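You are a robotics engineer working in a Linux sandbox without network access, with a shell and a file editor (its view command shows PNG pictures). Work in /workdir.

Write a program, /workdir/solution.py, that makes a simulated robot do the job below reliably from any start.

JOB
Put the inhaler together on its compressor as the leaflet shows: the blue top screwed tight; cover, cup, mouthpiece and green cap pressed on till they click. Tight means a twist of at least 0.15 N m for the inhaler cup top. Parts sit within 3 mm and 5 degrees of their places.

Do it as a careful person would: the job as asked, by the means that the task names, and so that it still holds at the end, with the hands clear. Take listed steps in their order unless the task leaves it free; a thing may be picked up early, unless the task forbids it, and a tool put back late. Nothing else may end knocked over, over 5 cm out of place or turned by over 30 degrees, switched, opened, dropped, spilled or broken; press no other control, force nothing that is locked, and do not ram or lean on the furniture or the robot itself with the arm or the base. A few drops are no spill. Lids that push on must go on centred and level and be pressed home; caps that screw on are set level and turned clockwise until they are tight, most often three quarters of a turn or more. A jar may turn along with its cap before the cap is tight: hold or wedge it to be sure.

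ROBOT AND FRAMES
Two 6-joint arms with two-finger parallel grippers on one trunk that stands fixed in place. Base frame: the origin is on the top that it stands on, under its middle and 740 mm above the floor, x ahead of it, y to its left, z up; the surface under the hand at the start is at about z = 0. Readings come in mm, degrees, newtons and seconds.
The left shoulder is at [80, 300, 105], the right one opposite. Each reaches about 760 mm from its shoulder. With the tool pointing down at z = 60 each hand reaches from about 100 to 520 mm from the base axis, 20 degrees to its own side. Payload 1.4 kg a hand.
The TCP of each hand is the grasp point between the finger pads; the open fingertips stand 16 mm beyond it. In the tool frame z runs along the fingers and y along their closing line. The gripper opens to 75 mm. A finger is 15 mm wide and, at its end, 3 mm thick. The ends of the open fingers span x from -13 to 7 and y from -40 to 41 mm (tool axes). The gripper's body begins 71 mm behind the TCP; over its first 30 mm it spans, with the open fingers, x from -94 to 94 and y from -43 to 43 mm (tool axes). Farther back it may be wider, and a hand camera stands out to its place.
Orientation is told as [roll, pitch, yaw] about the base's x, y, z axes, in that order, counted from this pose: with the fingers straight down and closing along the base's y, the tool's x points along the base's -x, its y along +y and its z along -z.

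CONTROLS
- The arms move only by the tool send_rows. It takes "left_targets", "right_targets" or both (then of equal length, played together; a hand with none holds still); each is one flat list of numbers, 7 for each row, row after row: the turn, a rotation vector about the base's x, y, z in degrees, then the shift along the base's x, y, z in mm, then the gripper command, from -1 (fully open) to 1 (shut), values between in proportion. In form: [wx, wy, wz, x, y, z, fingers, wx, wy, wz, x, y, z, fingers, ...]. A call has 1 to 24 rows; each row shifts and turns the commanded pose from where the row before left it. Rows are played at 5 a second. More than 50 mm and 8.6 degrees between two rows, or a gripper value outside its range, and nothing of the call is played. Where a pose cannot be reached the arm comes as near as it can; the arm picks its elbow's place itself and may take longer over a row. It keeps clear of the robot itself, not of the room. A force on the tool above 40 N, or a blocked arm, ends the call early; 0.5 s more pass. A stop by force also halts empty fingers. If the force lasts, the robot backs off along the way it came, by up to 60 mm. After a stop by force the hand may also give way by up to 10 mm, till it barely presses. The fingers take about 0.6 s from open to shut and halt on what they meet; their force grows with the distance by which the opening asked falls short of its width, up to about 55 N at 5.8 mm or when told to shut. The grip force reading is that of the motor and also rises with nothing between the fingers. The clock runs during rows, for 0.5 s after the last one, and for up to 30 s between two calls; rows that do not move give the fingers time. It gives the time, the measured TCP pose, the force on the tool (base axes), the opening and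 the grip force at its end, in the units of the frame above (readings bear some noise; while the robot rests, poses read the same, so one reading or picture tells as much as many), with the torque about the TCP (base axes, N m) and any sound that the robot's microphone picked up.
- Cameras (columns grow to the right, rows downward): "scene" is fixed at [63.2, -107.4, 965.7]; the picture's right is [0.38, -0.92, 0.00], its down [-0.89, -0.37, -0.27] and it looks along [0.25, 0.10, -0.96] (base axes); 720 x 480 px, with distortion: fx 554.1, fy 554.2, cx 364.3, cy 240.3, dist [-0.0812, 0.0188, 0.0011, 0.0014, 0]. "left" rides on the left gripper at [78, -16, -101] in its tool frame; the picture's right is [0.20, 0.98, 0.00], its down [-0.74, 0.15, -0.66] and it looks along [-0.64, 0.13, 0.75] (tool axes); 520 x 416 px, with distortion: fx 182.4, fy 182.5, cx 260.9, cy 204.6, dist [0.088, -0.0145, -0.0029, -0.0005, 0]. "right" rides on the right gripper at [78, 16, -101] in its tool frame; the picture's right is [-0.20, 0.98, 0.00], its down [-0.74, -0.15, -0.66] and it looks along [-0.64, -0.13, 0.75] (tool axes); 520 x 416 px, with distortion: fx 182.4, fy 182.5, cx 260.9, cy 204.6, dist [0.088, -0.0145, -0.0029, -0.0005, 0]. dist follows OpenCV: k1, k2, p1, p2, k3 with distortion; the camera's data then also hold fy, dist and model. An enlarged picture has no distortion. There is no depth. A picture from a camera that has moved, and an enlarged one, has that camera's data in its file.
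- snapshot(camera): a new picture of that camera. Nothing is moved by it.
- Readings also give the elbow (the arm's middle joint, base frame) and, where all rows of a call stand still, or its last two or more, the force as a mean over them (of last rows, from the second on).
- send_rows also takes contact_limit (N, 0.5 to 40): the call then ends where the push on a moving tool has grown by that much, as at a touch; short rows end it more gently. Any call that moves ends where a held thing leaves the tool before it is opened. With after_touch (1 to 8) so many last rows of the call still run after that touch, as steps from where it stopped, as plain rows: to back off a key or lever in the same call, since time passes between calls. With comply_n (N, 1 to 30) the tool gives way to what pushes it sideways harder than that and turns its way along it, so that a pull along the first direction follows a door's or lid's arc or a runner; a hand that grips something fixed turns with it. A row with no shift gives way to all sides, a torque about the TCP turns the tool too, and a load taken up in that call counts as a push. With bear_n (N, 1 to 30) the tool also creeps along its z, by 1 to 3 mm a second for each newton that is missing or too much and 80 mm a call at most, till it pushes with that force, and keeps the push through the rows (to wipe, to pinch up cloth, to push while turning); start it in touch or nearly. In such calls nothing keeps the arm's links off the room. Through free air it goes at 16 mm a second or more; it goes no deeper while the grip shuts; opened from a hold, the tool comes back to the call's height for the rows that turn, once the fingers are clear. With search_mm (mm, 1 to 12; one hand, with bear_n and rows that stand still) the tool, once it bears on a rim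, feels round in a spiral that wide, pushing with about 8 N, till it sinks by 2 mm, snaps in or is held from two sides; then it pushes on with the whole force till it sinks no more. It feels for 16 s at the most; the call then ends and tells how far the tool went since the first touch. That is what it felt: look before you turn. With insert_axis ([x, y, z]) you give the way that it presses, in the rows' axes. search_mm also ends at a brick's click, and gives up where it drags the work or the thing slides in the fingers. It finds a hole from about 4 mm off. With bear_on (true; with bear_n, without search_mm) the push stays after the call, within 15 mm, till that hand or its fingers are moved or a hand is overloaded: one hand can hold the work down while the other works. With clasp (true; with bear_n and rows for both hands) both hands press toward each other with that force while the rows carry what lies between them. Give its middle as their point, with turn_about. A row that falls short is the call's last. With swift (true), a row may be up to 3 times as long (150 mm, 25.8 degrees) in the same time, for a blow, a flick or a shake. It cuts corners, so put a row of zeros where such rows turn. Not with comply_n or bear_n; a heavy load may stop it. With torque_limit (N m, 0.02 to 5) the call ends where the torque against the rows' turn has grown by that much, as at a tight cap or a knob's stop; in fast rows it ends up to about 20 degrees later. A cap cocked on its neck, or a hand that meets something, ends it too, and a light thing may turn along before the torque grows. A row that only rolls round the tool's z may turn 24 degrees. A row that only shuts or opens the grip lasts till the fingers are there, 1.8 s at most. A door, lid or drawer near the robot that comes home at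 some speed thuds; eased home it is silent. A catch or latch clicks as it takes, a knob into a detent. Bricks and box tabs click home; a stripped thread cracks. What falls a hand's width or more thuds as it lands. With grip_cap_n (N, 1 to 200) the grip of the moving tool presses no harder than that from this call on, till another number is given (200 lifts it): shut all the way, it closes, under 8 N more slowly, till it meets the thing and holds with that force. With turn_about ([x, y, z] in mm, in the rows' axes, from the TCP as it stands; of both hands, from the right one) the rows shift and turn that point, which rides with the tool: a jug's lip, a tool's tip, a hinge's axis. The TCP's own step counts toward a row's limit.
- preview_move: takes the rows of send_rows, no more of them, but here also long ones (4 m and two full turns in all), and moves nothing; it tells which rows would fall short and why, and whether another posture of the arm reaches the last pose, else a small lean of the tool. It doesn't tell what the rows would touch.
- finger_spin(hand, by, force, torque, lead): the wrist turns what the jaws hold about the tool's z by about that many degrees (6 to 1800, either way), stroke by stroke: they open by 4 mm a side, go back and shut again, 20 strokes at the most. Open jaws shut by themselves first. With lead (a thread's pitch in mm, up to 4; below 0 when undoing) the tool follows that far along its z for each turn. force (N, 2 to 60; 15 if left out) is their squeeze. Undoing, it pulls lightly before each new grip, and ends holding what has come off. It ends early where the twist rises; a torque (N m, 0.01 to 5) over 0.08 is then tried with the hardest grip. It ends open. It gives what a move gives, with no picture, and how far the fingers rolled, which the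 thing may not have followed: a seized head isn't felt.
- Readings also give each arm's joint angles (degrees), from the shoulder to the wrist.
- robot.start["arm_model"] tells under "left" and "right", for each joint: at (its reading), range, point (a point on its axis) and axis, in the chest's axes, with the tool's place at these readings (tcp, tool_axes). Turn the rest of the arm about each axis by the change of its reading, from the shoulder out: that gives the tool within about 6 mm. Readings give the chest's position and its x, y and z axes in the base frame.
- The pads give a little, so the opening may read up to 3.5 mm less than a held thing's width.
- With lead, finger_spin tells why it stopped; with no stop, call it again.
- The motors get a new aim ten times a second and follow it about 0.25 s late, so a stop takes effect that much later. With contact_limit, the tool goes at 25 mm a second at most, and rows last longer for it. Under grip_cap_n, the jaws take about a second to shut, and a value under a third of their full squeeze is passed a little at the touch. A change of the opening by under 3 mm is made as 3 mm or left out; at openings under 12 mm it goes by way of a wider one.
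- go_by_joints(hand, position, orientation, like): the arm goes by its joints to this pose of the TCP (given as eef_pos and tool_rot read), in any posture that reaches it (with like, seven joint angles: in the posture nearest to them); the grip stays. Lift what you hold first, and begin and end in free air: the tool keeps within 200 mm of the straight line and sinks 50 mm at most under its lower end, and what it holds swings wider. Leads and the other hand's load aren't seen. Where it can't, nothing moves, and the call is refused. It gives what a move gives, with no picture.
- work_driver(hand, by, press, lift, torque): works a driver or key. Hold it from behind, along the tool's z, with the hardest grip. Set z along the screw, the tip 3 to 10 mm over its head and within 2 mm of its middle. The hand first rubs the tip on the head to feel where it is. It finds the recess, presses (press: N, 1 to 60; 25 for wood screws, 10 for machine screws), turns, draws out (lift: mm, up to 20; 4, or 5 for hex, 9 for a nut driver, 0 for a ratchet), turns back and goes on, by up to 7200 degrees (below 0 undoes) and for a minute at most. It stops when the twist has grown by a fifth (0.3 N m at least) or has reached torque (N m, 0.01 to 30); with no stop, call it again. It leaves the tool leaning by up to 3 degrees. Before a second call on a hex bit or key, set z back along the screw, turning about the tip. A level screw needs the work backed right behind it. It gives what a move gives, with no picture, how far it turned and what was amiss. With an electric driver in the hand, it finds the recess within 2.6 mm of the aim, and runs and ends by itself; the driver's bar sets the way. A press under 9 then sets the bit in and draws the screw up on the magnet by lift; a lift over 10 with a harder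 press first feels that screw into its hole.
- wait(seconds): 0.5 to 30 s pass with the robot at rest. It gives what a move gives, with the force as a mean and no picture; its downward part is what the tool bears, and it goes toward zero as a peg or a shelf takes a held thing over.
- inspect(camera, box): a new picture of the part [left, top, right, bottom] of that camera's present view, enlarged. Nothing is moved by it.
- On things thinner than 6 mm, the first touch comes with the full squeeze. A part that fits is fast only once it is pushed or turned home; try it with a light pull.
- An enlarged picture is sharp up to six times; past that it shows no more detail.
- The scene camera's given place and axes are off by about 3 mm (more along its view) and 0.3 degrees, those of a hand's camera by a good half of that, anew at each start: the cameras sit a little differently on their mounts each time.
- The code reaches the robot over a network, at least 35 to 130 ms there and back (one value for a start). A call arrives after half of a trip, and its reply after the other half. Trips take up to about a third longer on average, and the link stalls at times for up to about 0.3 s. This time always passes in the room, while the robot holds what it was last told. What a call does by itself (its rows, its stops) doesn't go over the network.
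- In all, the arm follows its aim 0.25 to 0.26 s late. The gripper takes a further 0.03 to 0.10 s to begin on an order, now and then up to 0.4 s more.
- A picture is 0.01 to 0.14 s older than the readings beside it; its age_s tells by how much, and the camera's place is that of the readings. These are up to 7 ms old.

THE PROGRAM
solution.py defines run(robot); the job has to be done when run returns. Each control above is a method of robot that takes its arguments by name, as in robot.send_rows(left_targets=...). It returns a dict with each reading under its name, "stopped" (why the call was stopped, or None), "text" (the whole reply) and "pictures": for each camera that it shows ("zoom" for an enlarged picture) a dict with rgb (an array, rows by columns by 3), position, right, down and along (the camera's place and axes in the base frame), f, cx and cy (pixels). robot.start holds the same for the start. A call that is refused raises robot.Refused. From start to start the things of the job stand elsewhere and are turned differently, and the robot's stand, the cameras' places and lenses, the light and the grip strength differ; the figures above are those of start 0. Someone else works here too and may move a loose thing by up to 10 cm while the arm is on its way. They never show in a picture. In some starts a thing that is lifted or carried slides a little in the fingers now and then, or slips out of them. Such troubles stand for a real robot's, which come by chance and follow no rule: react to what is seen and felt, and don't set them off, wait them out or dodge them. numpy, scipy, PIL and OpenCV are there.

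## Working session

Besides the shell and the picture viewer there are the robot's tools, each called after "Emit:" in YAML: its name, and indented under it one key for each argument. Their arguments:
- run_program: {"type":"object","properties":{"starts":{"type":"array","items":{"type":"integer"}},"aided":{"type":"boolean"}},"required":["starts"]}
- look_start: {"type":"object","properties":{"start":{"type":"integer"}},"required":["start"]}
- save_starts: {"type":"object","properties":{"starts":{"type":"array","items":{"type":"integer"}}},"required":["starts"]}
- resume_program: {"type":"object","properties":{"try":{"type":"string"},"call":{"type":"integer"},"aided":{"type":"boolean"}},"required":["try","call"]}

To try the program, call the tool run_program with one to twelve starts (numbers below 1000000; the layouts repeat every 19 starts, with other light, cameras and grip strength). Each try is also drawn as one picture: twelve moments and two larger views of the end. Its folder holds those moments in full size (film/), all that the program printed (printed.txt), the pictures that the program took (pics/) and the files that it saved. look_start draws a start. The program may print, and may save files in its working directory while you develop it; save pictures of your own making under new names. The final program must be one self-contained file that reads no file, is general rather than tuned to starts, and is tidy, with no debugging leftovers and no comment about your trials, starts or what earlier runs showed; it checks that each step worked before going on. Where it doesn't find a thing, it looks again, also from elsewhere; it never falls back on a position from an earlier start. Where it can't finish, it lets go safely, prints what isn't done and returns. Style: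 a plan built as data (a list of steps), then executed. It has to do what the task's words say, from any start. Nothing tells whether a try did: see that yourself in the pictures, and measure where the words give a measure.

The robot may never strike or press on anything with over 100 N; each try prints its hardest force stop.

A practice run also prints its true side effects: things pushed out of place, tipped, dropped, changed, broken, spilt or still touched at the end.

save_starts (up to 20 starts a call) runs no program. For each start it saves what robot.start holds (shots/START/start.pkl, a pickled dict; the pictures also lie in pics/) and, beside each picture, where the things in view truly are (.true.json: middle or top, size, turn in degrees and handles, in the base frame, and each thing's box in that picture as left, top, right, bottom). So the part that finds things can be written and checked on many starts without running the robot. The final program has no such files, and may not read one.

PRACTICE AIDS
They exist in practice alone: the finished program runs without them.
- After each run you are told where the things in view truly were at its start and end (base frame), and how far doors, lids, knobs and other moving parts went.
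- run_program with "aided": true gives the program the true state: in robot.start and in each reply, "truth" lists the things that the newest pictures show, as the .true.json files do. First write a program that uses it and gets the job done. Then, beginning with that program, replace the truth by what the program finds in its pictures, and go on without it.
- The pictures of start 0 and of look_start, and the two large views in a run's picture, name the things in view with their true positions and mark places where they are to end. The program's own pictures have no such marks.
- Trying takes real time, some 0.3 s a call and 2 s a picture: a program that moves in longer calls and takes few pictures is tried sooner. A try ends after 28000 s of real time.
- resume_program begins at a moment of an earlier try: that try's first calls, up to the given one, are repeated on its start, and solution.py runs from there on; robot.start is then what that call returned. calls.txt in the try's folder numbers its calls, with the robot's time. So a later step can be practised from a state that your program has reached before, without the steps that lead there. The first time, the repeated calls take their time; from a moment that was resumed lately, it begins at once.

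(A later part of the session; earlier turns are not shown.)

```bash
cd /workdir && ls && wc -l src/*.py tools/*.py
```

```text
ba_small.pkl
pics
runs
shots
solution.py
src
start0
tools
  144 src/arm.py
   18 src/e1.py
   31 src/e2.py
   26 src/e3.py
   23 src/e4.py
   37 src/e5.py
   20 src/e6.py
   34 src/exp_common.py
  185 src/find.py
  179 src/geo.py
  147 src/models.py
  438 src/vision.py
  111 tools/ba.py
    4 tools/dev.py
   29 tools/draw.py
   21 tools/kin0.py
   29 tools/kin1.py
   12 tools/lm.py
   10 tools/mont.py
   28 tools/pm.py
   17 tools/summ.py
   17 tools/t1.py
   10 tools/t10.py
   21 tools/t11.py
   33 tools/t12.py
   26 tools/t2.py
   25 tools/t3.py
   17 tools/t4.py
   14 tools/t5.py
   13 tools/t6.py
   11 tools/t7.py
   12 tools/t8.py
   10 tools/t9.py
 1752 total
```

```bash
cd /workdir && cat src/geo.py src/vision.py
```

```text
import itertools
import math
from collections import namedtuple

import cv2
import numpy as np
from scipy.spatial import ConvexHull
from scipy.spatial.transform import Rotation

UP = np.array([0.0, 0.0, 1.0])
TOOL_DOWN = np.diag([-1.0, 1.0, -1.0])
SIDE = {"left": 1.0, "right": -1.0}
OTHER = {"left": "right", "right": "left"}


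# ---------------------------------------------------------------- geometry

def unit(v):
    v = np.asarray(v, float)
    return v / max(np.linalg.norm(v), 1e-12)


def turn(rotvec_deg):
    return cv2.Rodrigues(np.radians(np.asarray(rotvec_deg, float)))[0]


def turn_of(R):
    return np.degrees(Rotation.from_matrix(R).as_rotvec())


def angle(a, b):
    return math.degrees(math.atan2(np.linalg.norm(np.cross(a, b)), np.dot(a, b)))


def swing(a, b):
    """The least rotation that takes direction a to direction b."""
    return turn(unit(np.cross(a, b)) * angle(a, b))


def heading(deg):
    return np.array([math.cos(math.radians(deg)), math.sin(math.radians(deg)), 0.0])


def bearing(v):
    return math.degrees(math.atan2(v[1], v[0]))


def wrap(deg):
    return (deg + 180.0) % 360.0 - 180.0


def spin(axis, deg):
    """Rotations about the x, y or z axis (0, 1, 2) by one angle or an array of them."""
    a = np.radians(deg)
    i, j = (axis + 1) % 3, (axis + 2) % 3
    R = np.zeros(np.shape(a) + (3, 3))
    R[..., axis, axis] = 1.0
    R[..., i, i] = R[..., j, j] = np.cos(a)
    R[..., j, i], R[..., i, j] = np.sin(a), -np.sin(a)
    return R


def pose(R=np.eye(3), p=(0, 0, 0)):
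    T = np.zeros(np.broadcast_shapes(np.shape(R)[:-2], np.shape(p)[:-1]) + (4, 4))
    T[..., :3, :3], T[..., :3, 3], T[..., 3, 3] = R, p, 1.0
    return T


def inv(T):
    return pose(T[:3, :3].T, -T[:3, :3].T @ T[:3, 3])


def apply(T, points):
    return np.asarray(points, float) @ T[:3, :3].T + T[:3, 3]


def shifted(T, by):
    return pose(T[..., :3, :3], T[..., :3, 3] + by)


def turned(T, rotvec_deg, about):
    R = turn(rotvec_deg)
    return pose(R @ T[:3, :3], about + R @ (T[:3, 3] - about))


def backed(T, by):
    """The tool drawn back along its fingers."""
    return shifted(T, -by * T[..., :3, 2])


def gap(A, B):
    """Distance (mm) and angle (degrees) between two poses."""
    return np.linalg.norm(A[:3, 3] - B[:3, 3]), np.linalg.norm(turn_of(A[:3, :3] @ B[:3, :3].T))


def blend(A, B, s):
    return pose(turn(turn_of(B[:3, :3] @ A[:3, :3].T) * s) @ A[:3, :3], A[:3, 3] + (B[:3, 3] - A[:3, 3]) * s)


def axes(z, x_hint):
    z = unit(z)
    x = unit(np.asarray(x_hint, float) - np.dot(x_hint, z) * z)
    return np.column_stack([x, np.cross(z, x), z])


def tool_axes(yaw, lean=0.0):
    """Fingers down with the camera behind them, seen along yaw; then leaning forward by lean."""
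    return spin(2, yaw) @ spin(1, np.negative(lean)) @ TOOL_DOWN


def off_segment(points, a, b):
    """Distance of points from the straight piece between a and b."""
    d, span = points - a, b - a
    s = np.clip(np.sum(d * span, -1) / np.sum(span * span, -1), 0, 1)
    return np.linalg.norm(d - s[..., None] * span, axis=-1)


# ---------------------------------------------------------------- arm kinematics

FOOT = {hand: np.array([60.0, 300.0 * s, 105.0]) for hand, s in SIDE.items()}
UPPER_ARM, FOREARM, WRIST_LINK = 264.0, math.hypot(245.0, 60.0), 74.0
FOREARM_RISE = math.degrees(math.atan2(60.0, 245.0))
WRIST_IN_TOOL = np.array([-44.0, 0.0, -166.2])
JOINT_LOW = np.array([-148.0, -88.0, 25.0, -88.0, 15.0, -118.0])
JOINT_HIGH = np.array([148.0, 118.0, 175.0, 88.0, 165.0, 118.0])
STIFFNESS = np.radians([80.0, 80.0, 80.0, 10.0, 10.0, 10.0])  # N m per degree


def chain(hand, q):
    """Tool pose, joint points and joint axes for six joint angles, or for an array of such."""
    s = SIDE[hand]
    q = np.moveaxis(np.asarray(q, float), -1, 0)
    plane = spin(2, -s * q[0])
    shoulder = FOOT[hand] + 20.0 * plane[..., 0]
    elbow = shoulder + UPPER_ARM * (plane @ spin(1, q[1]))[..., 2]
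    knuckle = elbow + FOREARM * (plane @ spin(1, q[1] + q[2] - FOREARM_RISE))[..., 2]
    link = plane @ spin(1, q[1] + q[2] + q[3] - 180.0)
    wrist = knuckle - WRIST_LINK * link[..., 2]
    R = link @ spin(0, s * (q[4] - 90.0)) @ spin(2, s * q[5]) @ TOOL_DOWN
    across = plane[..., 1]
    points = np.stack([shoulder - 20.0 * plane[..., 0], shoulder, elbow, knuckle, wrist, wrist], -2)
    joint_axes = np.stack([-s * plane[..., 2], across, across, across, s * link[..., 0], -s * R[..., 2]], -2)
    return pose(R, wrist - R @ WRIST_IN_TOOL), points, joint_axes


def joints_for(hand, T):
    """Joint angles for tool poses, with the elbow up. A pose that is too far gives a stretched arm."""
    s = SIDE[hand]
    R = T[..., :3, :3]
    w = T[..., :3, 3] + R @ WRIST_IN_TOOL - FOOT[hand]
    yaw = np.arctan2(w[..., 1], w[..., 0])
    R = spin(2, -np.degrees(yaw)) @ R
    lean = np.arctan2(R[..., 0, 2], -R[..., 2, 2])
    side = np.arcsin(np.clip(R[..., 1, 2], -1, 1))
    r = np.hypot(w[..., 0], w[..., 1]) - 20.0 - WRIST_LINK * np.sin(lean)
    h = w[..., 2] + WRIST_LINK * np.cos(lean)
    d = np.clip(np.hypot(r, h), 20.0, UPPER_ARM + FOREARM - 1e-6)
    q2 = np.arctan2(r, h) - np.arccos((UPPER_ARM ** 2 + d * d - FOREARM ** 2) / (2 * UPPER_ARM * d))
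    q3 = math.radians(FOREARM_RISE) + np.arccos((d * d - UPPER_ARM ** 2 - FOREARM ** 2) / (2 * UPPER_ARM * FOREARM))
    ahead = np.cos(lean)[..., None] * R[..., 0, :] + np.sin(lean)[..., None] * R[..., 2, :]
    q6 = np.arctan2(-ahead[..., 1], -ahead[..., 0])
    return np.degrees(np.stack([-s * yaw, q2, q3, math.pi - lean - q2 - q3, math.pi / 2 + s * side, s * q6], -1))


def joint_room(q):
    """Degrees left to the nearest joint limit; below zero where q is out of reach."""
    return np.minimum(q - JOINT_LOW, JOINT_HIGH - q).min(-1)


def joint_rates(hand, q, point=None):
    """For each joint: how a point on the tool shifts (mm) and the tool turns (degrees) per degree."""
    T, points, joint_axes = chain(hand, q)
    point = T[..., :3, 3] if point is None else point
    return np.concatenate([np.radians(np.cross(joint_axes, point[..., None, :] - points)), joint_axes], -1)


def lead_for(hand, q, force, point=None):
    """By how much the soft joints must be aimed past q to push with a force (N) at a point of the tool."""
    return np.degrees(joint_rates(hand, q, point)[..., :3]) @ force / 1000.0 / STIFFNESS
# ---------------------------------------------------------------- pictures

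def colour_features(rgb):
    """Log brightness, red-green and yellow-blue of each pixel."""
    v = np.log(np.asarray(rgb, np.float32) / 255.0 + 0.06)
    r, g, b = v[..., 0], v[..., 1], v[..., 2]
    return np.stack([(r + g + b) / 3, r - g, (r + g) / 2 - b], -1)


class View:
    """A picture with its camera. told is the pose that the robot gives, T the best known one."""

    def __init__(self, pic, cast=np.zeros(3, np.float32)):
        self.rgb = pic["rgb"]
        R = np.column_stack([pic["right"], pic["down"], pic["along"]])
        self.told = pose(Rotation.from_matrix(R).as_matrix(), pic["position"])
        self.T = self.told.copy()
        self.f = np.array([pic["f"], pic.get("fy", pic["f"])], float)
        self.c = np.array([pic["cx"], pic["cy"]], float) - 0.5
        self.dist = None if pic.get("dist") is None else np.array(pic["dist"], float)
        self.size = np.array(self.rgb.shape[1::-1], float)
        self.features = cv2.GaussianBlur(colour_features(self.rgb), (0, 0), 0.7) - cast
        self.screens = []

    @property
    def eye(self):
        return self.T[:3, 3]

    def pixels(self, local):
        xy = local[..., :2] / np.maximum(local[..., 2:], 1.0)
        if self.dist is not None:
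            k1, k2, p1, p2, k3 = self.dist
            x, y = np.clip(xy[..., 0], -2, 2), np.clip(xy[..., 1], -2, 2)
            r2 = np.minimum(x * x + y * y, 4.0)
            k = 1 + r2 * (k1 + r2 * (k2 + r2 * k3))
            xy = np.stack([x * k + 2 * p1 * x * y + p2 * (r2 + 2 * x * x),
                           y * k + p1 * (r2 + 2 * y * y) + 2 * p2 * x * y], -1)
        return xy * self.f + self.c

    def project(self, points):
        return self.pixels(apply(inv(self.T), points))

    def shows(self, points, margin=4.0):
        local = apply(inv(self.T), points)
        uv = self.pixels(local)
        return (local[..., 2] > 25.0) & np.all((uv > margin) & (uv < self.size - 1 - margin), -1)

    def ray(self, uv):
        goal = (np.asarray(uv, float) - self.c) / self.f
        xy = goal.copy()
        for _ in range(12):
            xy = xy + goal - (self.pixels(np.concatenate([xy * 100, np.full(xy.shape[:-1] + (1,), 100.0)], -1))
                              - self.c) / self.f
        return np.concatenate([xy, np.ones(xy.shape[:-1] + (1,))], -1) @ self.T[:3, :3].T

    def on_level(self, uv, z):
        d = self.ray(uv)
        return self.eye + d * ((z - self.eye[2]) / d[..., 2:])

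    def sample(self, uv):
        uv = np.asarray(uv, np.float32)
        return cv2.remap(self.features, uv[..., 0], uv[..., 1], cv2.INTER_LINEAR, borderMode=cv2.BORDER_REPLICATE)

    def sees(self, points, things=(), grown=0.0):
        """Which points lie in the picture, and neither behind the robot nor behind these things."""
        seen = self.shows(points)
        for by, screens in ((grown, things), (grown + 1.0, self.screens)):
            for shape, T in screens:
                if seen.any() and not shape.clear:
                    back = inv(T)
                    seen[seen] = ~shape.hides(apply(back, self.eye), apply(back, points[seen]), by)
        return seen

    def box(self, points, most=6.0):
        """The part of the picture to enlarge so that it holds these points."""
        uv = np.clip(self.project(points), 0, self.size)
        half = self.size / 2 * np.clip((np.ptp(uv, axis=0) / self.size).max(), 1 / most, 0.9)
        middle = np.clip((uv.min(0) + uv.max(0)) / 2, half, self.size - half)
        return np.r_[middle - half, middle + half]


# ---------------------------------------------------------------- shapes
# A shape gives its edges as seen from an eye, one row each: point (3), tangent (3), way out (3), kind.
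# The way out points away from the shape's own colour.

OUTLINE, CREASE, BRIGHTER_OUT, DARKER_OUT = range(4)


def edge_rows(points, tangents, outward, kind):
    points = np.atleast_2d(points)
    n = len(points)
    return np.column_stack([points, np.broadcast_to(tangents, (n, 3)), np.broadcast_to(outward, (n, 3)),
                            np.broadcast_to(kind, n)])


def line_rows(a, b, outward, kind, step):
    a, b = np.asarray(a, float), np.asarray(b, float)
    n = max(1, int(round(np.linalg.norm(b - a) / step)))
    return edge_rows(a + np.outer((np.arange(n) + 0.5) / n, b - a), unit(b - a), outward, kind)


def ring(radius, step):
    a = np.linspace(0, 2 * math.pi, max(10, int(2 * math.pi * radius / step)), endpoint=False)
    zero = np.zeros_like(a)
    return np.column_stack([np.cos(a), np.sin(a), zero]), np.column_stack([-np.sin(a), np.cos(a), zero])


class Shape:
    centre, radius, colour, clear = np.zeros(3), 0.0, None, False
    pieces = ()  # sets of points whose convex hulls make up the shape

    def depth(self, points):
        """Signed distance to the surface, below zero inside."""
        raise NotImplementedError

    def edges(self, eye, step):
        return np.zeros((0, 10))

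    def hides(self, eye, points, grown=0.0):
        """Which points lie behind the shape as seen from the eye."""
        d = eye - points
        length = np.linalg.norm(d, axis=1)
        d = d / length[:, None]
        along = np.einsum("ij,ij->i", self.centre - points, d)
        half2 = (self.radius + grown) ** 2 - np.sum((self.centre - points) ** 2, 1) + along ** 2
        half = np.sqrt(np.maximum(half2, 0))
        at, end = np.maximum(along - half, 0.4), np.minimum(along + half, length)
        hidden = np.zeros(len(points), bool)
        live = np.flatnonzero((half2 > 0) & (at < end))
        while len(live):
            reach = self.depth(points[live] + d[live] * at[live, None]) - grown
            hidden[live] = reach < -0.2
            at[live] += np.maximum(reach, 0.4 + 0.03 * at[live] * (reach > -0.2) * (at[live] < 30))
            live = live[~hidden[live] & (at[live] < end[live])]
        return hidden


class Lathe(Shape):
    """A turned solid. The profile (r, z, sharp) runs up the outside, then down the inside."""

    def __init__(self, profile, colour=None, clear=False):
        self.profile = np.array([tuple(p) + (1,) * (3 - len(p)) for p in profile], float)
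        self.colour, self.clear = colour, clear
        rz = self.profile[:, :2]
        self.low, self.high, self.wide = rz[:, 1].min(), rz[:, 1].max(), rz[:, 0].max()
        self.centre = np.array([0, 0, (self.low + self.high) / 2])
        self.radius = np.hypot(rz[:, 0], rz[:, 1] - self.centre[2]).max()
        self.spans = np.roll(rz, -1, 0) - rz
        self.normals = self.spans[:, ::-1] * (1, -1) / np.maximum(np.linalg.norm(self.spans, axis=1), 1e-9)[:, None]
        outside = [ring(1.0, 0.5)[0] * r + UP * z for r, z in rz if r > 0]
        rising = np.diff(rz[rz[:, 0] > 0, 1]) > 0
        self.pieces = [np.vstack(pair) for pair, up in zip(zip(outside, outside[1:]), rising) if up]
        mask = np.zeros((int((self.high - self.low + 8) * 10), int((self.wide + 4) * 10)), np.uint8)
        cv2.fillPoly(mask, [np.round((rz + (0, 4 - self.low)) * 10).astype(np.int32)], 1)
        self.field = (cv2.distanceTransform(1 - mask, cv2.DIST_L2, 5)
                      - np.maximum(cv2.distanceTransform(mask, cv2.DIST_L2, 5) - 1, 0)) / 10

    def depth(self, points):
        r, z = np.hypot(points[..., 0], points[..., 1]), points[..., 2] - self.low + 4
        rows, cols = self.field.shape
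        ri, zi = np.minimum(r, (cols - 1) / 10), np.clip(z, 0, (rows - 1) / 10)
        near = self.field[np.rint(zi * 10).astype(int), np.rint(ri * 10).astype(int)]
        far = np.hypot(np.maximum(r - self.wide, 0), np.maximum(np.abs(points[..., 2] - self.centre[2])
                                                                - (self.high - self.low) / 2, 0))
        return np.where(far > 0, np.maximum(near, far), near)

    def edges(self, eye, step):
        rows = [np.zeros((0, 10))]
        far, way = math.hypot(eye[0], eye[1]), math.atan2(eye[1], eye[0])
        for i, (r, z, sharp) in enumerate(self.profile):
            before, after, span = self.normals[i - 1], self.normals[i], self.spans[i]
            if r > 0:
                out, tangent = ring(r, step)
                points = out * r + UP * z
                n0, n1 = out * before[0] + UP * before[1], out * after[0] + UP * after[1]
                sight = eye - points
                sight /= np.linalg.norm(sight, axis=1)[:, None]
                f0, f1 = np.sum(n0 * sight, 1), np.sum(n1 * sight, 1)
                convex = before[0] * after[1] - before[1] * after[0] > 0
                outline = (f0 * f1 < 0) & convex
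                crease = (f0 > 0.05) & (f1 > 0.05) & (sharp > 0)
                keep = (outline | crease) & (sharp >= 0)
                rows.append(edge_rows(points, tangent, n0 + n1, np.where(outline, OUTLINE, CREASE))[keep])
            if abs(span[1]) > 0.8 and after[0] > 0 and far > 1e-6 and sharp >= 0:
                c = (after[0] * r + after[1] * (z - eye[2])) / (after[0] * far)
                if abs(c) < 1:
                    for a in (way + math.acos(c), way - math.acos(c)):
                        out = np.array([math.cos(a), math.sin(a), 0.0])
                        rows.append(line_rows(out * r + UP * z, out * (r + span[0]) + UP * (z + span[1]),
                                              out * after[0] + UP * after[1], OUTLINE, step))
        return np.vstack(rows)


class Block(Shape):
    """A box with rounded edges."""

    def __init__(self, low, high, rounding, colour=None):
        low, high = np.array(low, float), np.array(high, float)
        self.centre, self.half, self.rounding = (low + high) / 2, (high - low) / 2 - rounding, rounding
        self.radius, self.colour = np.linalg.norm(self.half) + rounding, colour

    def depth(self, points):
        d = np.abs(points - self.centre) - self.half
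        return np.linalg.norm(np.maximum(d, 0), axis=-1) + np.minimum(d.max(-1), 0) - self.rounding

    def edges(self, eye, step):
        rows = [np.zeros((0, 10))]
        for k in range(3):
            i, j = (k + 1) % 3, (k + 2) % 3
            for si, sj in ((1, 1), (1, -1), (-1, 1), (-1, -1)):
                middle, along = self.centre.copy(), np.eye(3)[k] * self.half[k]
                middle[[i, j]] += si * self.half[i], sj * self.half[j]
                d = (eye - middle)[[i, j]]
                spread = math.acos(min(1.0, self.rounding / np.linalg.norm(d)))
                for a in (math.atan2(d[1], d[0]) + spread, math.atan2(d[1], d[0]) - spread):
                    n = np.zeros(3)
                    n[[i, j]] = math.cos(a), math.sin(a)
                    if n[i] * si >= 0 and n[j] * sj >= 0 and n[2] > -0.05:
                        on = middle + n * self.rounding
                        rows.append(line_rows(on - along, on + along, n, OUTLINE, step * 2))
        return np.vstack(rows)


class Print(Shape):
    """Flat markings: straight lines (a, b, way out, kind) and circles (middle, radius, kind) facing one way."""

    def __init__(self, facing, lines=(), circles=(), spacing=1.0):
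        self.facing, self.lines, self.circles, self.spacing = np.array(facing, float), lines, circles, spacing

    def depth(self, points):
        return np.full(points.shape[:-1], 1e3)

    def hides(self, eye, points, grown=0.0):
        return np.zeros(len(points), bool)

    def edges(self, eye, step):
        rows = [line_rows(a, b, out, kind, step * self.spacing) for a, b, out, kind in self.lines]
        for middle, radius, kind in self.circles:
            out, tangent = ring(radius, step)
            rows.append(edge_rows(middle + out * radius, tangent, out, kind))
        rows = np.vstack(rows)
        sight = eye - rows[:, :3]
        return rows[sight @ self.facing > 0.12 * np.linalg.norm(sight, axis=1)]


class Hull(Shape):
    """The convex solid round some corners."""

    def __init__(self, corners):
        self.corners = np.array(corners, float)
        self.planes = np.unique(ConvexHull(self.corners).equations.round(6), axis=0)
        self.centre = self.corners.mean(0)
        self.radius = np.linalg.norm(self.corners - self.centre, axis=1).max()

    def depth(self, points):
        return (points @ self.planes[:, :3].T + self.planes[:, 3]).max(-1)

    def hides(self, eye, points, grown=0.0):
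        start = points @ self.planes[:, :3].T + self.planes[:, 3] - grown
        rate = (eye - points) @ self.planes[:, :3].T
        at = -start / np.where(np.abs(rate) < 1e-9, 1e-9, rate)
        return np.where(rate < 0, at, 0).max(1) < np.where(rate >= 0, at, 1).min(1).clip(max=1)


class Balls(Shape):
    """Spheres, one row each: middle and radius."""

    def __init__(self, balls):
        self.middles, self.radii = balls[:, :3], balls[:, 3]

    def hides(self, eye, points, grown=0.0):
        far = np.linalg.norm(points - eye, axis=1)[:, None]
        along = (points - eye) / far @ (self.middles - eye).T
        off = np.sum((self.middles - eye) ** 2, 1) - along ** 2
        return ((off < (self.radii + grown) ** 2) & (along > 0) & (along < far)).any(1)


class Group(Shape):
    """Shapes, each with its own placing (which may also stretch it)."""

    def __init__(self, members, colour=None):
        self.members = [(m, np.eye(4)) if isinstance(m, Shape) else m for m in members]
        self.members = [(shape, M, np.linalg.inv(M)) for shape, M in self.members]
        self.colour = colour
        self.pieces = [apply(M, piece) for shape, M, _ in self.members for piece in shape.pieces]
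        self.centre = apply(self.members[0][1], self.members[0][0].centre)
        self.radius = max(np.linalg.norm(apply(M, m.centre) - self.centre) + m.radius for m, M, _ in self.members)

    def depth(self, points):
        return np.min([shape.depth(apply(back, points)) for shape, _, back in self.members], 0)

    def hides(self, eye, points, grown=0.0):
        hidden = np.zeros(len(points), bool)
        for shape, _, back in self.members:
            hidden |= shape.hides(apply(back, eye), apply(back, points), grown)
        return hidden

    def edges(self, eye, step):
        rows = []
        for shape, M, back in self.members:
            e = shape.edges(apply(back, eye), step)
            rows.append(np.column_stack([apply(M, e[:, :3]), e[:, 3:6] @ M[:3, :3].T, e[:, 6:9] @ back[:3, :3], e[:, 9]]))
        return np.vstack(rows)


# ---------------------------------------------------------------- fitting shapes to pictures

def visible_edges(view, shape, T, others=()):
    """The shape's edges that the view can show, in the world's frame."""
    eye = apply(inv(T), view.eye)
    step = float(np.clip(max(np.linalg.norm(eye), 110.0) / view.f[0] * 6.0, 1.0, 4.0))
    e = shape.edges(eye, step)
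    e = e[view.sees(apply(T, e[:, :3]), others)]
    e = e[~shape.hides(eye, e[:, :3])]
    return np.column_stack([apply(T, e[:, :3]), e[:, 3:6] @ T[:3, :3].T, e[:, 6:9] @ T[:3, :3].T, e[:, 9]])


class Strips:
    """Edge strength along short lines across a shape's expected edges, and how a motion shifts those edges."""

    def __init__(self, view, shape, T, others, motions, pivot, reach):
        e = visible_edges(view, shape, T, others)
        self.uv = view.project(e[:, :3])
        tangent = view.project(e[:, :3] + 0.2 * e[:, 3:6]) - self.uv
        length = np.linalg.norm(tangent, axis=1)
        keep = length > 0.25 * np.median(length) if len(e) else np.zeros(0, bool)
        e, self.uv, tangent = e[keep], self.uv[keep], tangent[keep] / length[keep, None]
        self.count = len(e)
        if not self.count:
            return
        points, kind = e[:, :3], e[:, 9]
        normal = tangent[:, ::-1] * (1, -1)
        outward = np.sum((view.project(points + 0.2 * e[:, 6:9]) - self.uv) * normal, 1)
        self.normal = normal = normal * np.where(outward < 0, -1, 1)[:, None]
        moves = motions[:, None, :3] + np.cross(np.radians(motions[:, None, 3:]), points - pivot)
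        self.slopes = np.sum((view.project(points + 0.01 * moves) - self.uv) * normal, -1).T * 100
        self.half = int(np.clip(reach * np.percentile(np.linalg.norm(self.slopes, axis=1), 90), 4, 70)) + 3
        across = np.arange(-self.half, self.half + 1)
        centre = self.uv[:, None] + normal[:, None] * across[:, None]
        a, b, c = (view.sample(centre + tangent[:, None] * t) for t in (-1.7, 0.0, 1.7))
        colours = (a + b + c) / 3
        slope = np.gradient(colours, axis=1) * (1.0, 0.8, 0.8)
        self.raw = np.linalg.norm(slope, axis=-1)
        strength = np.maximum(self.raw - 0.7 * np.linalg.norm((c - a) * (1.0, 0.8, 0.8), axis=-1) / 3.4, 0)
        wanted = np.select([kind == BRIGHTER_OUT, kind == DARKER_OUT], [1, -1], 0)[:, None]
        strength *= (wanted * slope[..., 0] >= 0) & np.all((centre > 1) & (centre < view.size - 2), -1)
        peak = np.zeros_like(strength, bool)
        peak[:, 1:-1] = (self.raw[:, 1:-1] >= self.raw[:, :-2]) & (self.raw[:, 1:-1] > self.raw[:, 2:])
        floor = np.where(kind == CREASE, 0.016, 0.03)[:, None]
        self.score = peak * strength ** 2 / (strength ** 2 + floor ** 2)
        if shape.colour is not None:
            alike = likeness(colours, shape.colour)
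            inner, outer = np.roll(alike, 2, 1), np.roll(alike, -2, 1)
            self.score *= np.select([kind[:, None] == OUTLINE, kind[:, None] == CREASE],
                                    [(0.2 + 0.8 * inner) * (1 - 0.3 * outer), 0.1 + 0.6 * inner * outer], 1.0)

    def spread(self, width):
        out = self.score.copy()
        for k in range(1, int(2.5 * width) + 1):
            w = math.exp(-0.5 * (k / width) ** 2)
            np.maximum(out[:, k:], w * self.score[:, :-k], out=out[:, k:])
            np.maximum(out[:, :-k], w * self.score[:, k:], out=out[:, :-k])
        out[:, 0] = out[:, -1] = 0
        return out

    def total(self, table, steps):
        at = np.clip(np.rint(steps @ self.slopes.T).astype(int) + self.half, 0, 2 * self.half)
        return table[np.arange(self.count), at].sum(1)

    def nearest(self, expected, width):
        """Offset and weight of the best edge near the expected offset of each strip."""
        across = np.arange(-self.half, self.half + 1)
        near = self.score * np.exp(-0.5 * ((across - expected[:, None]) / width) ** 2)
        k = np.clip(near.argmax(1), 1, 2 * self.half - 1)
        i = np.arange(self.count)
        a, b, c = self.raw[i, k - 1], self.raw[i, k], self.raw[i, k + 1]
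        return across[k] + np.clip(0.5 * (c - a) / np.maximum(2 * b - a - c, 1e-6), -0.6, 0.6), near[i, k]


def likeness(features, colour):
    """How much pixels look like a colour (red-green, yellow-blue, spread of each)."""
    d = (features[..., 1:] - colour[:2]) / colour[2:]
    return 1 / (1 + np.sum(d * d, -1) ** 2)


def motions_of(shifts=(), turns=()):
    """The motions that a fit may use, each of its likely size: shifts in mm, turns in degrees."""
    return np.array([np.r_[v, 0, 0, 0] for v in shifts] + [np.r_[0, 0, 0, v] for v in turns], float)


Fit = namedtuple("Fit", "move support count spread")


def fit(items, motions, pivot, others=(), searches=2):
    """The rigid move that lays shapes on their edges. items: (view, shape, pose, weight)."""
    rng = np.random.default_rng(0)
    x = np.zeros(len(motions))

    def move_of(x):
        m = x @ motions
        return shifted(turned(np.eye(4), m[3:], pivot), m[:3])

    def strips_at(x, reach):
        M = move_of(x)
        out = []
        for view, shape, T, weight in items:
            screens = list(others) + [(s, M @ P) for v, s, P, _ in items if v is view and s is not shape]
            out.append((Strips(view, shape, M @ T, screens, motions, apply(M, pivot), reach), weight))
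        return [(s, w) for s, w in out if s.count]

    for search in range(searches):
        size = 0.4 ** search
        strips = strips_at(x, 2.5 * size)
        if not strips:
            break
        count = sum(s.count * w for s, w in strips)
        pool = np.vstack([np.zeros(len(x)), rng.normal(size=(1200, len(x))) * size])
        for narrow in (0.3, 0.2, 0.12, 0.07, 0.04, 0.02):
            scores = sum(w * s.total(s.spread(max(1.0, narrow * s.half * 0.45)), pool) for s, w in strips) / count
            best = pool[np.argsort(0.004 * np.sum((pool + x) ** 2, 1) - scores)[:40]]
            a, b, c = best[rng.integers(0, 40, (3, 500))]
            pool = np.vstack([best, a + 0.5 * (b - c) + rng.normal(size=a.shape) * narrow * size * 0.4])
        x = x + best[0]
    normal_matrix, support, count = np.eye(len(x)), 0.0, 0
    for widths in ((2.5, 2.0, 1.5), (1.5, 1.2, 1.2)):
        strips = strips_at(x, 0.0)
        step = np.zeros(len(x))
        for width in widths:
            normal_matrix, pull, support, count = np.eye(len(x)), -x, 0.0, 0
            for s, w in strips:
                offset, weight = s.nearest(s.slopes @ step, width)
                support, count = support + w * weight.sum(), count + w * s.count
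                weight = weight * w * 0.25
                normal_matrix = normal_matrix + s.slopes.T @ (s.slopes * weight[:, None])
                pull = pull + s.slopes.T @ (offset * weight)
            step = np.linalg.solve(normal_matrix, pull)
        x = x + step
    return Fit(move_of(x), support / max(count, 1), count, motions.T @ np.linalg.solve(normal_matrix, motions))
```

```bash
cd /workdir && cat src/models.py src/arm.py
```

```text
# ---------------------------------------------------------------- the things of the job (mm)

MAT, WHITE = np.array([-0.23, -0.34, 0.1, 0.12]), np.array([0.0, 0.0, 0.08, 0.11])
PALE_BLUE = np.array([-0.13, -0.16, 0.07, 0.08])
BOARD_TOP, DECK, SOCKET, SPIGOT = 8.0, 75.6, -45.8, 39.9
BOARD_HALF, MAT_HALF = np.array([265.0, 135.0]), np.array([260.0, 130.0])
PEG = np.array([161.0, 65.0, 0.0])


def corners(*spans):
    return np.array(list(itertools.product(*spans)), float)


def board_shape():
    (x, y), z = MAT_HALF, BOARD_TOP
    lines = [line for s in (1, -1) for line in (((12 - x, s * y, z), (x - 12, s * y, z), (0, s, 0), BRIGHTER_OUT),
                                                ((s * x, 12 - y, z), (s * x, y - 12, z), (s, 0, 0), BRIGHTER_OUT))]
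    return Group([Hull(corners(*np.outer(BOARD_HALF, (-1, 1)), (0, z - 0.3))), Print(UP, lines, spacing=2.0)])


def compressor_shape():
    body = Block((-84.8, -54.8, 10.8), (84.8, 54.8, DECK), 9.0)
    spigot = Lathe([(0, -1, -1), (3.8, -1, -1), (3.8, 0), (3.8, 11.4, 0), (2.0, 13.3, 0), (0, 13.3)])
    socket = Lathe([(0, -1, -1), (15, -1, -1), (15, 0), (15, 8.5), (14, 9.8), (11, 9.8), (10, 8.5), (10, 0), (0, 0)])
    disc = Print(UP, circles=[(np.array([SPIGOT, 0, DECK]), 21.9, CREASE)])
    return Group([body, disc, (spigot, pose(p=(SPIGOT, 0, DECK))), (socket, pose(p=(SOCKET, 0, DECK)))])


def mouthpiece_shape(colour):
    body = Lathe([(0, 16), (11.4, 16, -1), (11.4, 0), (14.45, 0), (14.45, 38), (11, 38), (11, 45.7), (8.3, 45.7),
                  (8.3, 20, -1), (0, 20)])
    spout = Lathe([(0, 9, -1), (9.05, 9, -1), (9.05, 13, 0), (9, 24.8, 0), (7.05, 40.6, 0), (7.05, 48.5), (7.9, 48.5),
                   (7.9, 51.5), (5.9, 51.5), (5.9, 30, -1), (0, 30)])
    placing = pose(axes(spin(1, -18.0)[:, 0], (0, 1, 0)) @ np.diag([1.3, 1, 1]), (0, 0, 22.5))
    return Group([body, (spout, placing)], colour)


def hand_shape(width):
    """The fingers and the gripper's body, in the tool's frame."""
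    sections = ((-5, 6, 16, 2.5), (-19, 7, 0, 5), (-36, 7, -20, 10), (-72, 7, -48, 30), (-95, 7, -56, 30))
    fingers = [Hull([(x, s * (width / 2 + t), z) for back, front, z, thick in pair for x in (back, front)
                     for t in (0, thick)]) for s in (1, -1) for pair in (sections[:3], sections[2:])]
    return Group(fingers + [Hull(corners((-95, 11), (-70, 70), (-54, -90))), Hull(corners((-75, -12), (-32, 32), (-90, -190)))])


def hand_balls(hand, width):
    """Spheres that fill the fingers (the first FINGER_BALLS), the gripper's body and its camera."""
    rows = ((14.5, 1.5, (5.5, 0.5, -4.5)), (9, 2, (5, -3, -10)), (2, 2.8, (4.5, -5, -14.5)), (-7, 3.7, (3.5, -9, -21)),
            (-18, 5.5, (1.5, -14, -29)), (-31, 9, (-1, -21, -40)), (-46, 14, (-5, -32, -58)), (-58, 12, (-84,)))
    balls = [(x, s * (width / 2 + r), z, r) for z, r, xs in rows for x in xs for s in (1, -1)]
    balls += [(x, y, -74, 19) for x in (-5, -42, -79) for y in (-33, 0, 33)]
    balls += [(-44, 0, z, 33) for z in (-105, -135, -165)]
    balls += [(x, -SIDE[hand] * x / 5, -112, 11) for x in (5, 25, 45, 65)] + [(88, -SIDE[hand] * 17, -105, 20)]
    return np.array(balls, float)


FINGER_BALLS = 44


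class Part:
    """A loose part: its shape, where the fingers can hold it and how it sits on the compressor.

    bands: (radius, from, to) of its straight walls; seat: its pose on the compressor; sink: how far it goes down
    after it meets what takes it; squeeze: the grip (N); rests: (turn, height, likelihood) of its ways to lie.
    """

    def __init__(self, shape, bands, seat, sink, squeeze, rests):
        self.shape, self.bands, self.seat, self.sink, self.squeeze = shape, bands, seat, sink, squeeze
        self.round = isinstance(shape, Lathe)
        self.points = np.unique(np.vstack(shape.pieces).round(1), axis=0)
        self.rests = [(R, -(self.points @ R[2]).min(), likely) for R, likely in rests]


def on_deck(x, height, yaw=0.0):
    return pose(spin(2, yaw), (x, 0, DECK + height))


def rests_of(*tilts):
    return [(spin(1, tilt), 1.0 if tilt < 150 else 0.5) for tilt in tilts]


PARTS = {
    "filter": Part(Lathe([(0, 0), (8.2, 0), (9.3, 1.3), (9.3, 20.7), (8.2, 22), (0, 22)], np.array([0.08, 0.53, 0.1, 0.17])),
                   [(9.3, 1.5, 20.5)], on_deck(SOCKET, 0), 10.0, 8.0, rests_of(0, 90)),
    "cover": Part(Lathe([(0, 23), (15.5, 23, -1), (15.5, 0), (18.5, 0), (18.5, 22.7), (16.5, 25.9), (0, 25.9)],
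                        np.array([-0.035, -0.055, 0.07, 0.1])),
                  [(18.5, 0, 22.5)], on_deck(SOCKET, 0), 10.0, 25.0, rests_of(0, 90, 180)),
    "cup": Part(Lathe([(0, 0), (16.7, 0), (18.9, 2), (18.9, 38), (17.2, 38, 0), (17.2, 47, 0), (16.5, 48), (15.5, 48),
                       (15.5, 20, -1), (0, 20)], np.array([-0.07, -0.08, 0.11, 0.17]), clear=True),
                [(18.9, 2, 38)], on_deck(SPIGOT, 0), 13.0, 25.0, rests_of(0, 90, 180)),
    "cone": Part(Lathe([(0, 0), (12.7, 0), (12.7, 1, 0), (7.6, 8.2), (7.45, 21, 0), (6, 28.3, 0), (6, 44.7), (5.1, 46), (0, 46)],
                       np.array([0.58, 0.87, 0.25, 0.3])),
                 [(6.0, 29, 44.5)], on_deck(SPIGOT, 18), 30.0, 12.0, rests_of(0, 98.5)),
    "top": Part(Lathe([(0, 12), (18.5, 12, -1), (18.5, 0), (21.8, 0), (21.8, 14), (14.4, 22), (14.4, 26), (11.35, 26), (11.35, 40.4),
                       (10.3, 42.1), (8.8, 42.1), (8.8, 20, -1), (0, 20)], np.array([-0.62, -0.64, 0.27, 0.24])),
                [(21.8, 0, 14), (11.35, 26, 40.4)], on_deck(SPIGOT, 38), 10.0, 25.0, rests_of(0, 90, 110.5, 180)),
    "mouthpiece": Part(mouthpiece_shape(np.array([0.01, 0.02, 0.08, 0.12])),
                       [(14.45, 0, 38), (11.0, 38, 45.7)], on_deck(SPIGOT, 64, -90), 16.0, 25.0,
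                       [(np.eye(3), 1.0)] + [(spin(1, 90) @ spin(2, s * 85.3), 1.0) for s in (1, -1)]),
    "cap": Part(Lathe([(0, 10), (11.3, 10, -1), (11.3, 0), (14.4, 0), (14.4, 10.8), (13.1, 13.2), (0, 13.2)],
                      np.array([-0.7, 0.07, 0.3, 0.22])),
                [(14.4, 0, 10.8)], on_deck(SPIGOT, 102), 8.0, 25.0, rests_of(0, 90, 180)),
}
SHAPES = {
    "board": board_shape(),
    "peg": Lathe([(0, 8, -1), (10, 8, -1), (10, 21, -1), (0, 21)]),
    "compressor": compressor_shape(),
    "leaflet": Hull([(x, y, z) for x in (-230, 230) for y, z in ((-2, 0), (120, 268), (195, 0), (195, 268))]),
    **{name: part.shape for name, part in PARTS.items()},
}


class World:
    """Where the things are believed to be. Parts that are fitted follow the compressor."""

    def __init__(self):
        self.places, self.fitted = {}, []

    def put(self, name, T):
        self.places[name] = T
        if name == "board":
            self.places["peg"] = T @ pose(p=PEG)
        if name == "compressor":
            self.places.update({part: self.seat(part) for part in self.fitted})

    def seat(self, name):
        return self.places["compressor"] @ PARTS[name].seat

    def things(self, skip=()):
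        return [(SHAPES[name], T) for name, T in self.places.items() if name not in skip]

    def inside_board(self, point):
        """How far a point lies within the board's outline."""
        return (BOARD_HALF - np.abs(apply(inv(self.places["board"]), point)[..., :2])).min(-1)

    def level(self, point):
        return BOARD_TOP * np.clip(0.75 + self.inside_board(point) / 20.0, 0, 1)

    def room(self, points, skip=()):
        """Distance from each point to the table and the things on it."""
        room = points[..., 2].copy()
        for shape, T in self.things(skip):
            near = np.sum((points - apply(T, shape.centre)) ** 2, -1) < (shape.radius + 65.0) ** 2
            room[near] = np.minimum(room[near], shape.depth(apply(inv(T), points[near])))
        return room


# ---------------------------------------------------------------- the arms

class Setback(Exception):
    """A move or a step did not go as planned."""


class Rig:
    """The robot with its latest readings and what it has heard."""

    def __init__(self, robot):
        self.robot, self.readings, self.clicks = robot, dict(robot.start), 0
        self.arms = {hand: Arm(self, hand) for hand in SIDE}

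    def call(self, control, **arguments):
        reply = getattr(self.robot, control)(**arguments)
        self.readings.update(reply)
        self.clicks += reply["text"].lower().count("click")
        return reply

    def picture(self, camera, box=None):
        if box is None:
            reply = self.call("snapshot", camera=camera)
        else:
            reply = self.call("inspect", camera=camera, box=[float(b) for b in box])
        return next(iter(reply["pictures"].values()))


class Arm:
    """One arm. It is aimed past its goal by the slack that friction leaves in each joint.

    error holds what pictures have taught about it: an offset for each joint's reading and a shift.
    """

    def __init__(self, rig, hand):
        self.rig, self.hand = rig, hand
        self.aim, self.width, self.held = self.q, 75.0, None
        self.slack, self.droop = np.array([0.38, 0.7, 0.85, 0.85, 0.5, 0.5]), np.array([0, 0.1, 0.1, 0.1, 0, 0])
        self.error, self.doubt = np.zeros(9), np.diag([0.8, 0.6, 0.8, 1.5, 1.5, 2.5, 4.0, 4.0, 2.0]) ** 2

    def read(self, name):
        return self.rig.readings[f"{self.hand}_{name}"]

    @property
    def told(self):
        turning = Rotation.from_euler("xyz", self.read("tool_rot"), degrees=True).as_matrix()
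        return pose(turning @ TOOL_DOWN, self.read("eef_pos"))

    @property
    def q(self):
        return joints_for(self.hand, self.told)

    @property
    def tool(self):
        return self.tool_at(self.q)

    def tool_at(self, q):
        return shifted(chain(self.hand, q + self.error[:6])[0], self.error[6:])

    def joints_at(self, T):
        return joints_for(self.hand, shifted(T, -self.error[6:])) - self.error[:6]

    def take_aim(self):
        """Make the commanded pose known again, after the start or a stop."""
        q = np.clip(self.q, JOINT_LOW, JOINT_HIGH)
        T = chain(self.hand, q)[0]
        angles = Rotation.from_matrix(T[:3, :3] @ TOOL_DOWN).as_euler("xyz", degrees=True)
        try:
            self.rig.call("go_by_joints", hand=self.hand, position=T[:3, 3].tolist(), orientation=angles.tolist())
        except self.rig.robot.Refused:
            pass
        self.aim = q

    def play(self, aims, **options):
        """Send the joints' aims, one row each, or more where the step is too long for one."""
        aims = np.vstack([self.aim, np.clip(aims, JOINT_LOW, JOINT_HIGH)])
        rows = []
        for a, b in zip(aims, aims[1:]):
            far, wide = gap(*chain(self.hand, [a, b])[0])
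            tools = chain(self.hand, np.linspace(a, b, 2 + int(max(far / 44.0, wide / 7.6))))[0]
            rows += [np.r_[turn_of(B[:3, :3] @ A[:3, :3].T), B[:3, 3] - A[:3, 3], 1.0 - self.width / 37.5]
                     for A, B in zip(tools, tools[1:])]
        for k in range(0, len(rows), 24):
            targets = {f"{self.hand}_targets": np.ravel(rows[k:k + 24]).tolist()}
            stopped = self.rig.call("send_rows", **targets, **options)["stopped"]
            if stopped:
                self.take_aim()
                raise Setback(f"the {self.hand} arm stopped: {stopped}")
        self.aim = aims[-1]

    def follow(self, corners, pace=1.0, lead=0.0):
        """Go through joint postures, easing in and out."""
        path = np.vstack([self.q, corners])
        path = np.vstack([np.linspace(a, b, 6)[:-1] for a, b in zip(path, path[1:])] + [path[-1]])
        tools = chain(self.hand, path)[0]
        length = np.r_[0, np.cumsum([max(np.divide(gap(A, B), (26.0, 4.5))) + 1e-9 for A, B in zip(tools, tools[1:])])]
        s = np.linspace(0, 1, int(length[-1] / pace + 2 * math.sqrt(length[-1] / pace)) + 3)
        s = (s + s * s * (3 - 2 * s)) / 2
        goals = np.column_stack([np.interp(s * length[-1], length, joint) for joint in path.T])
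        ways, stuck = [np.zeros(6)], goals[0]
        for goal in goals[1:]:
            moved = np.abs(goal - stuck) > 0.06
            ways.append(np.where(moved, np.sign(goal - stuck), ways[-1]))
            stuck = np.where(moved, goal, stuck)
        aims = goals + np.array(ways) * self.slack - self.droop + np.outer(s, np.broadcast_to(lead, 6))
        self.doubt = self.doubt + DRIFT * min(1.0, 0.03 + length[-1] / 12)
        self.play(np.vstack([aims[1:], aims[-1], aims[-1]]))
        return ways[-1] * (np.abs(goals[-1] - goals[-3]) > 0.15)

    def go(self, corners, pace=1.0):
        """Follow a way through free air and learn the joints' slack from where they come to rest."""
        way = self.follow(corners, pace)
        miss = np.clip(self.q - np.atleast_2d(corners)[-1], -0.6, 0.6)
        self.slack, self.droop = self.slack - 0.1 * miss * way, self.droop + 0.1 * miss * np.abs(way)

    def line(self, *tools):
        """Joint postures along straight lines through these tool poses."""
        tools = [self.tool, *tools]
        way = self.joints_at(np.array([blend(A, B, s) for A, B in zip(tools, tools[1:]) for s in (1 / 3, 2 / 3, 1)]))
        if joint_room(way).min() < -1.5:
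            raise Setback(f"out of the {self.hand} arm's reach")
        return way

    def trim(self, point, goal, within):
        """Bring a point of the tool over a goal with small kicks of the wrist."""
        for _ in range(5):
            miss = (goal - apply(self.tool, point))[:2]
            if np.linalg.norm(miss) < within:
                break
            q = self.q
            rates = joint_rates(self.hand, q, apply(self.told, point))[3:5, :2].T
            step = np.zeros(6)
            step[3:5] = np.clip(np.linalg.solve(rates.T @ rates + 0.1 * np.eye(2), rates.T @ miss), -1.0, 1.0)
            kick = np.sign(step) * (np.abs(step) > 0.07) * self.slack
            self.play(q + step - self.droop + np.outer([1.7, 0.5, 0.5], kick))

    def fingers(self, width, force=None):
        self.width = float(np.clip(width, 0.0, 75.0))
        self.play([self.q - self.droop] * 2, **({} if force is None else {"grip_cap_n": force}))


DRIFT = np.diag([0.15, 0.15, 0.15, 0.3, 0.3, 0.4, 0.5, 0.5, 0.5]) ** 2
PARKED = {hand: joints_for(hand, pose(tool_axes(70 * s, 10), (130, 490 * s, 150))) for hand, s in SIDE.items()}
```

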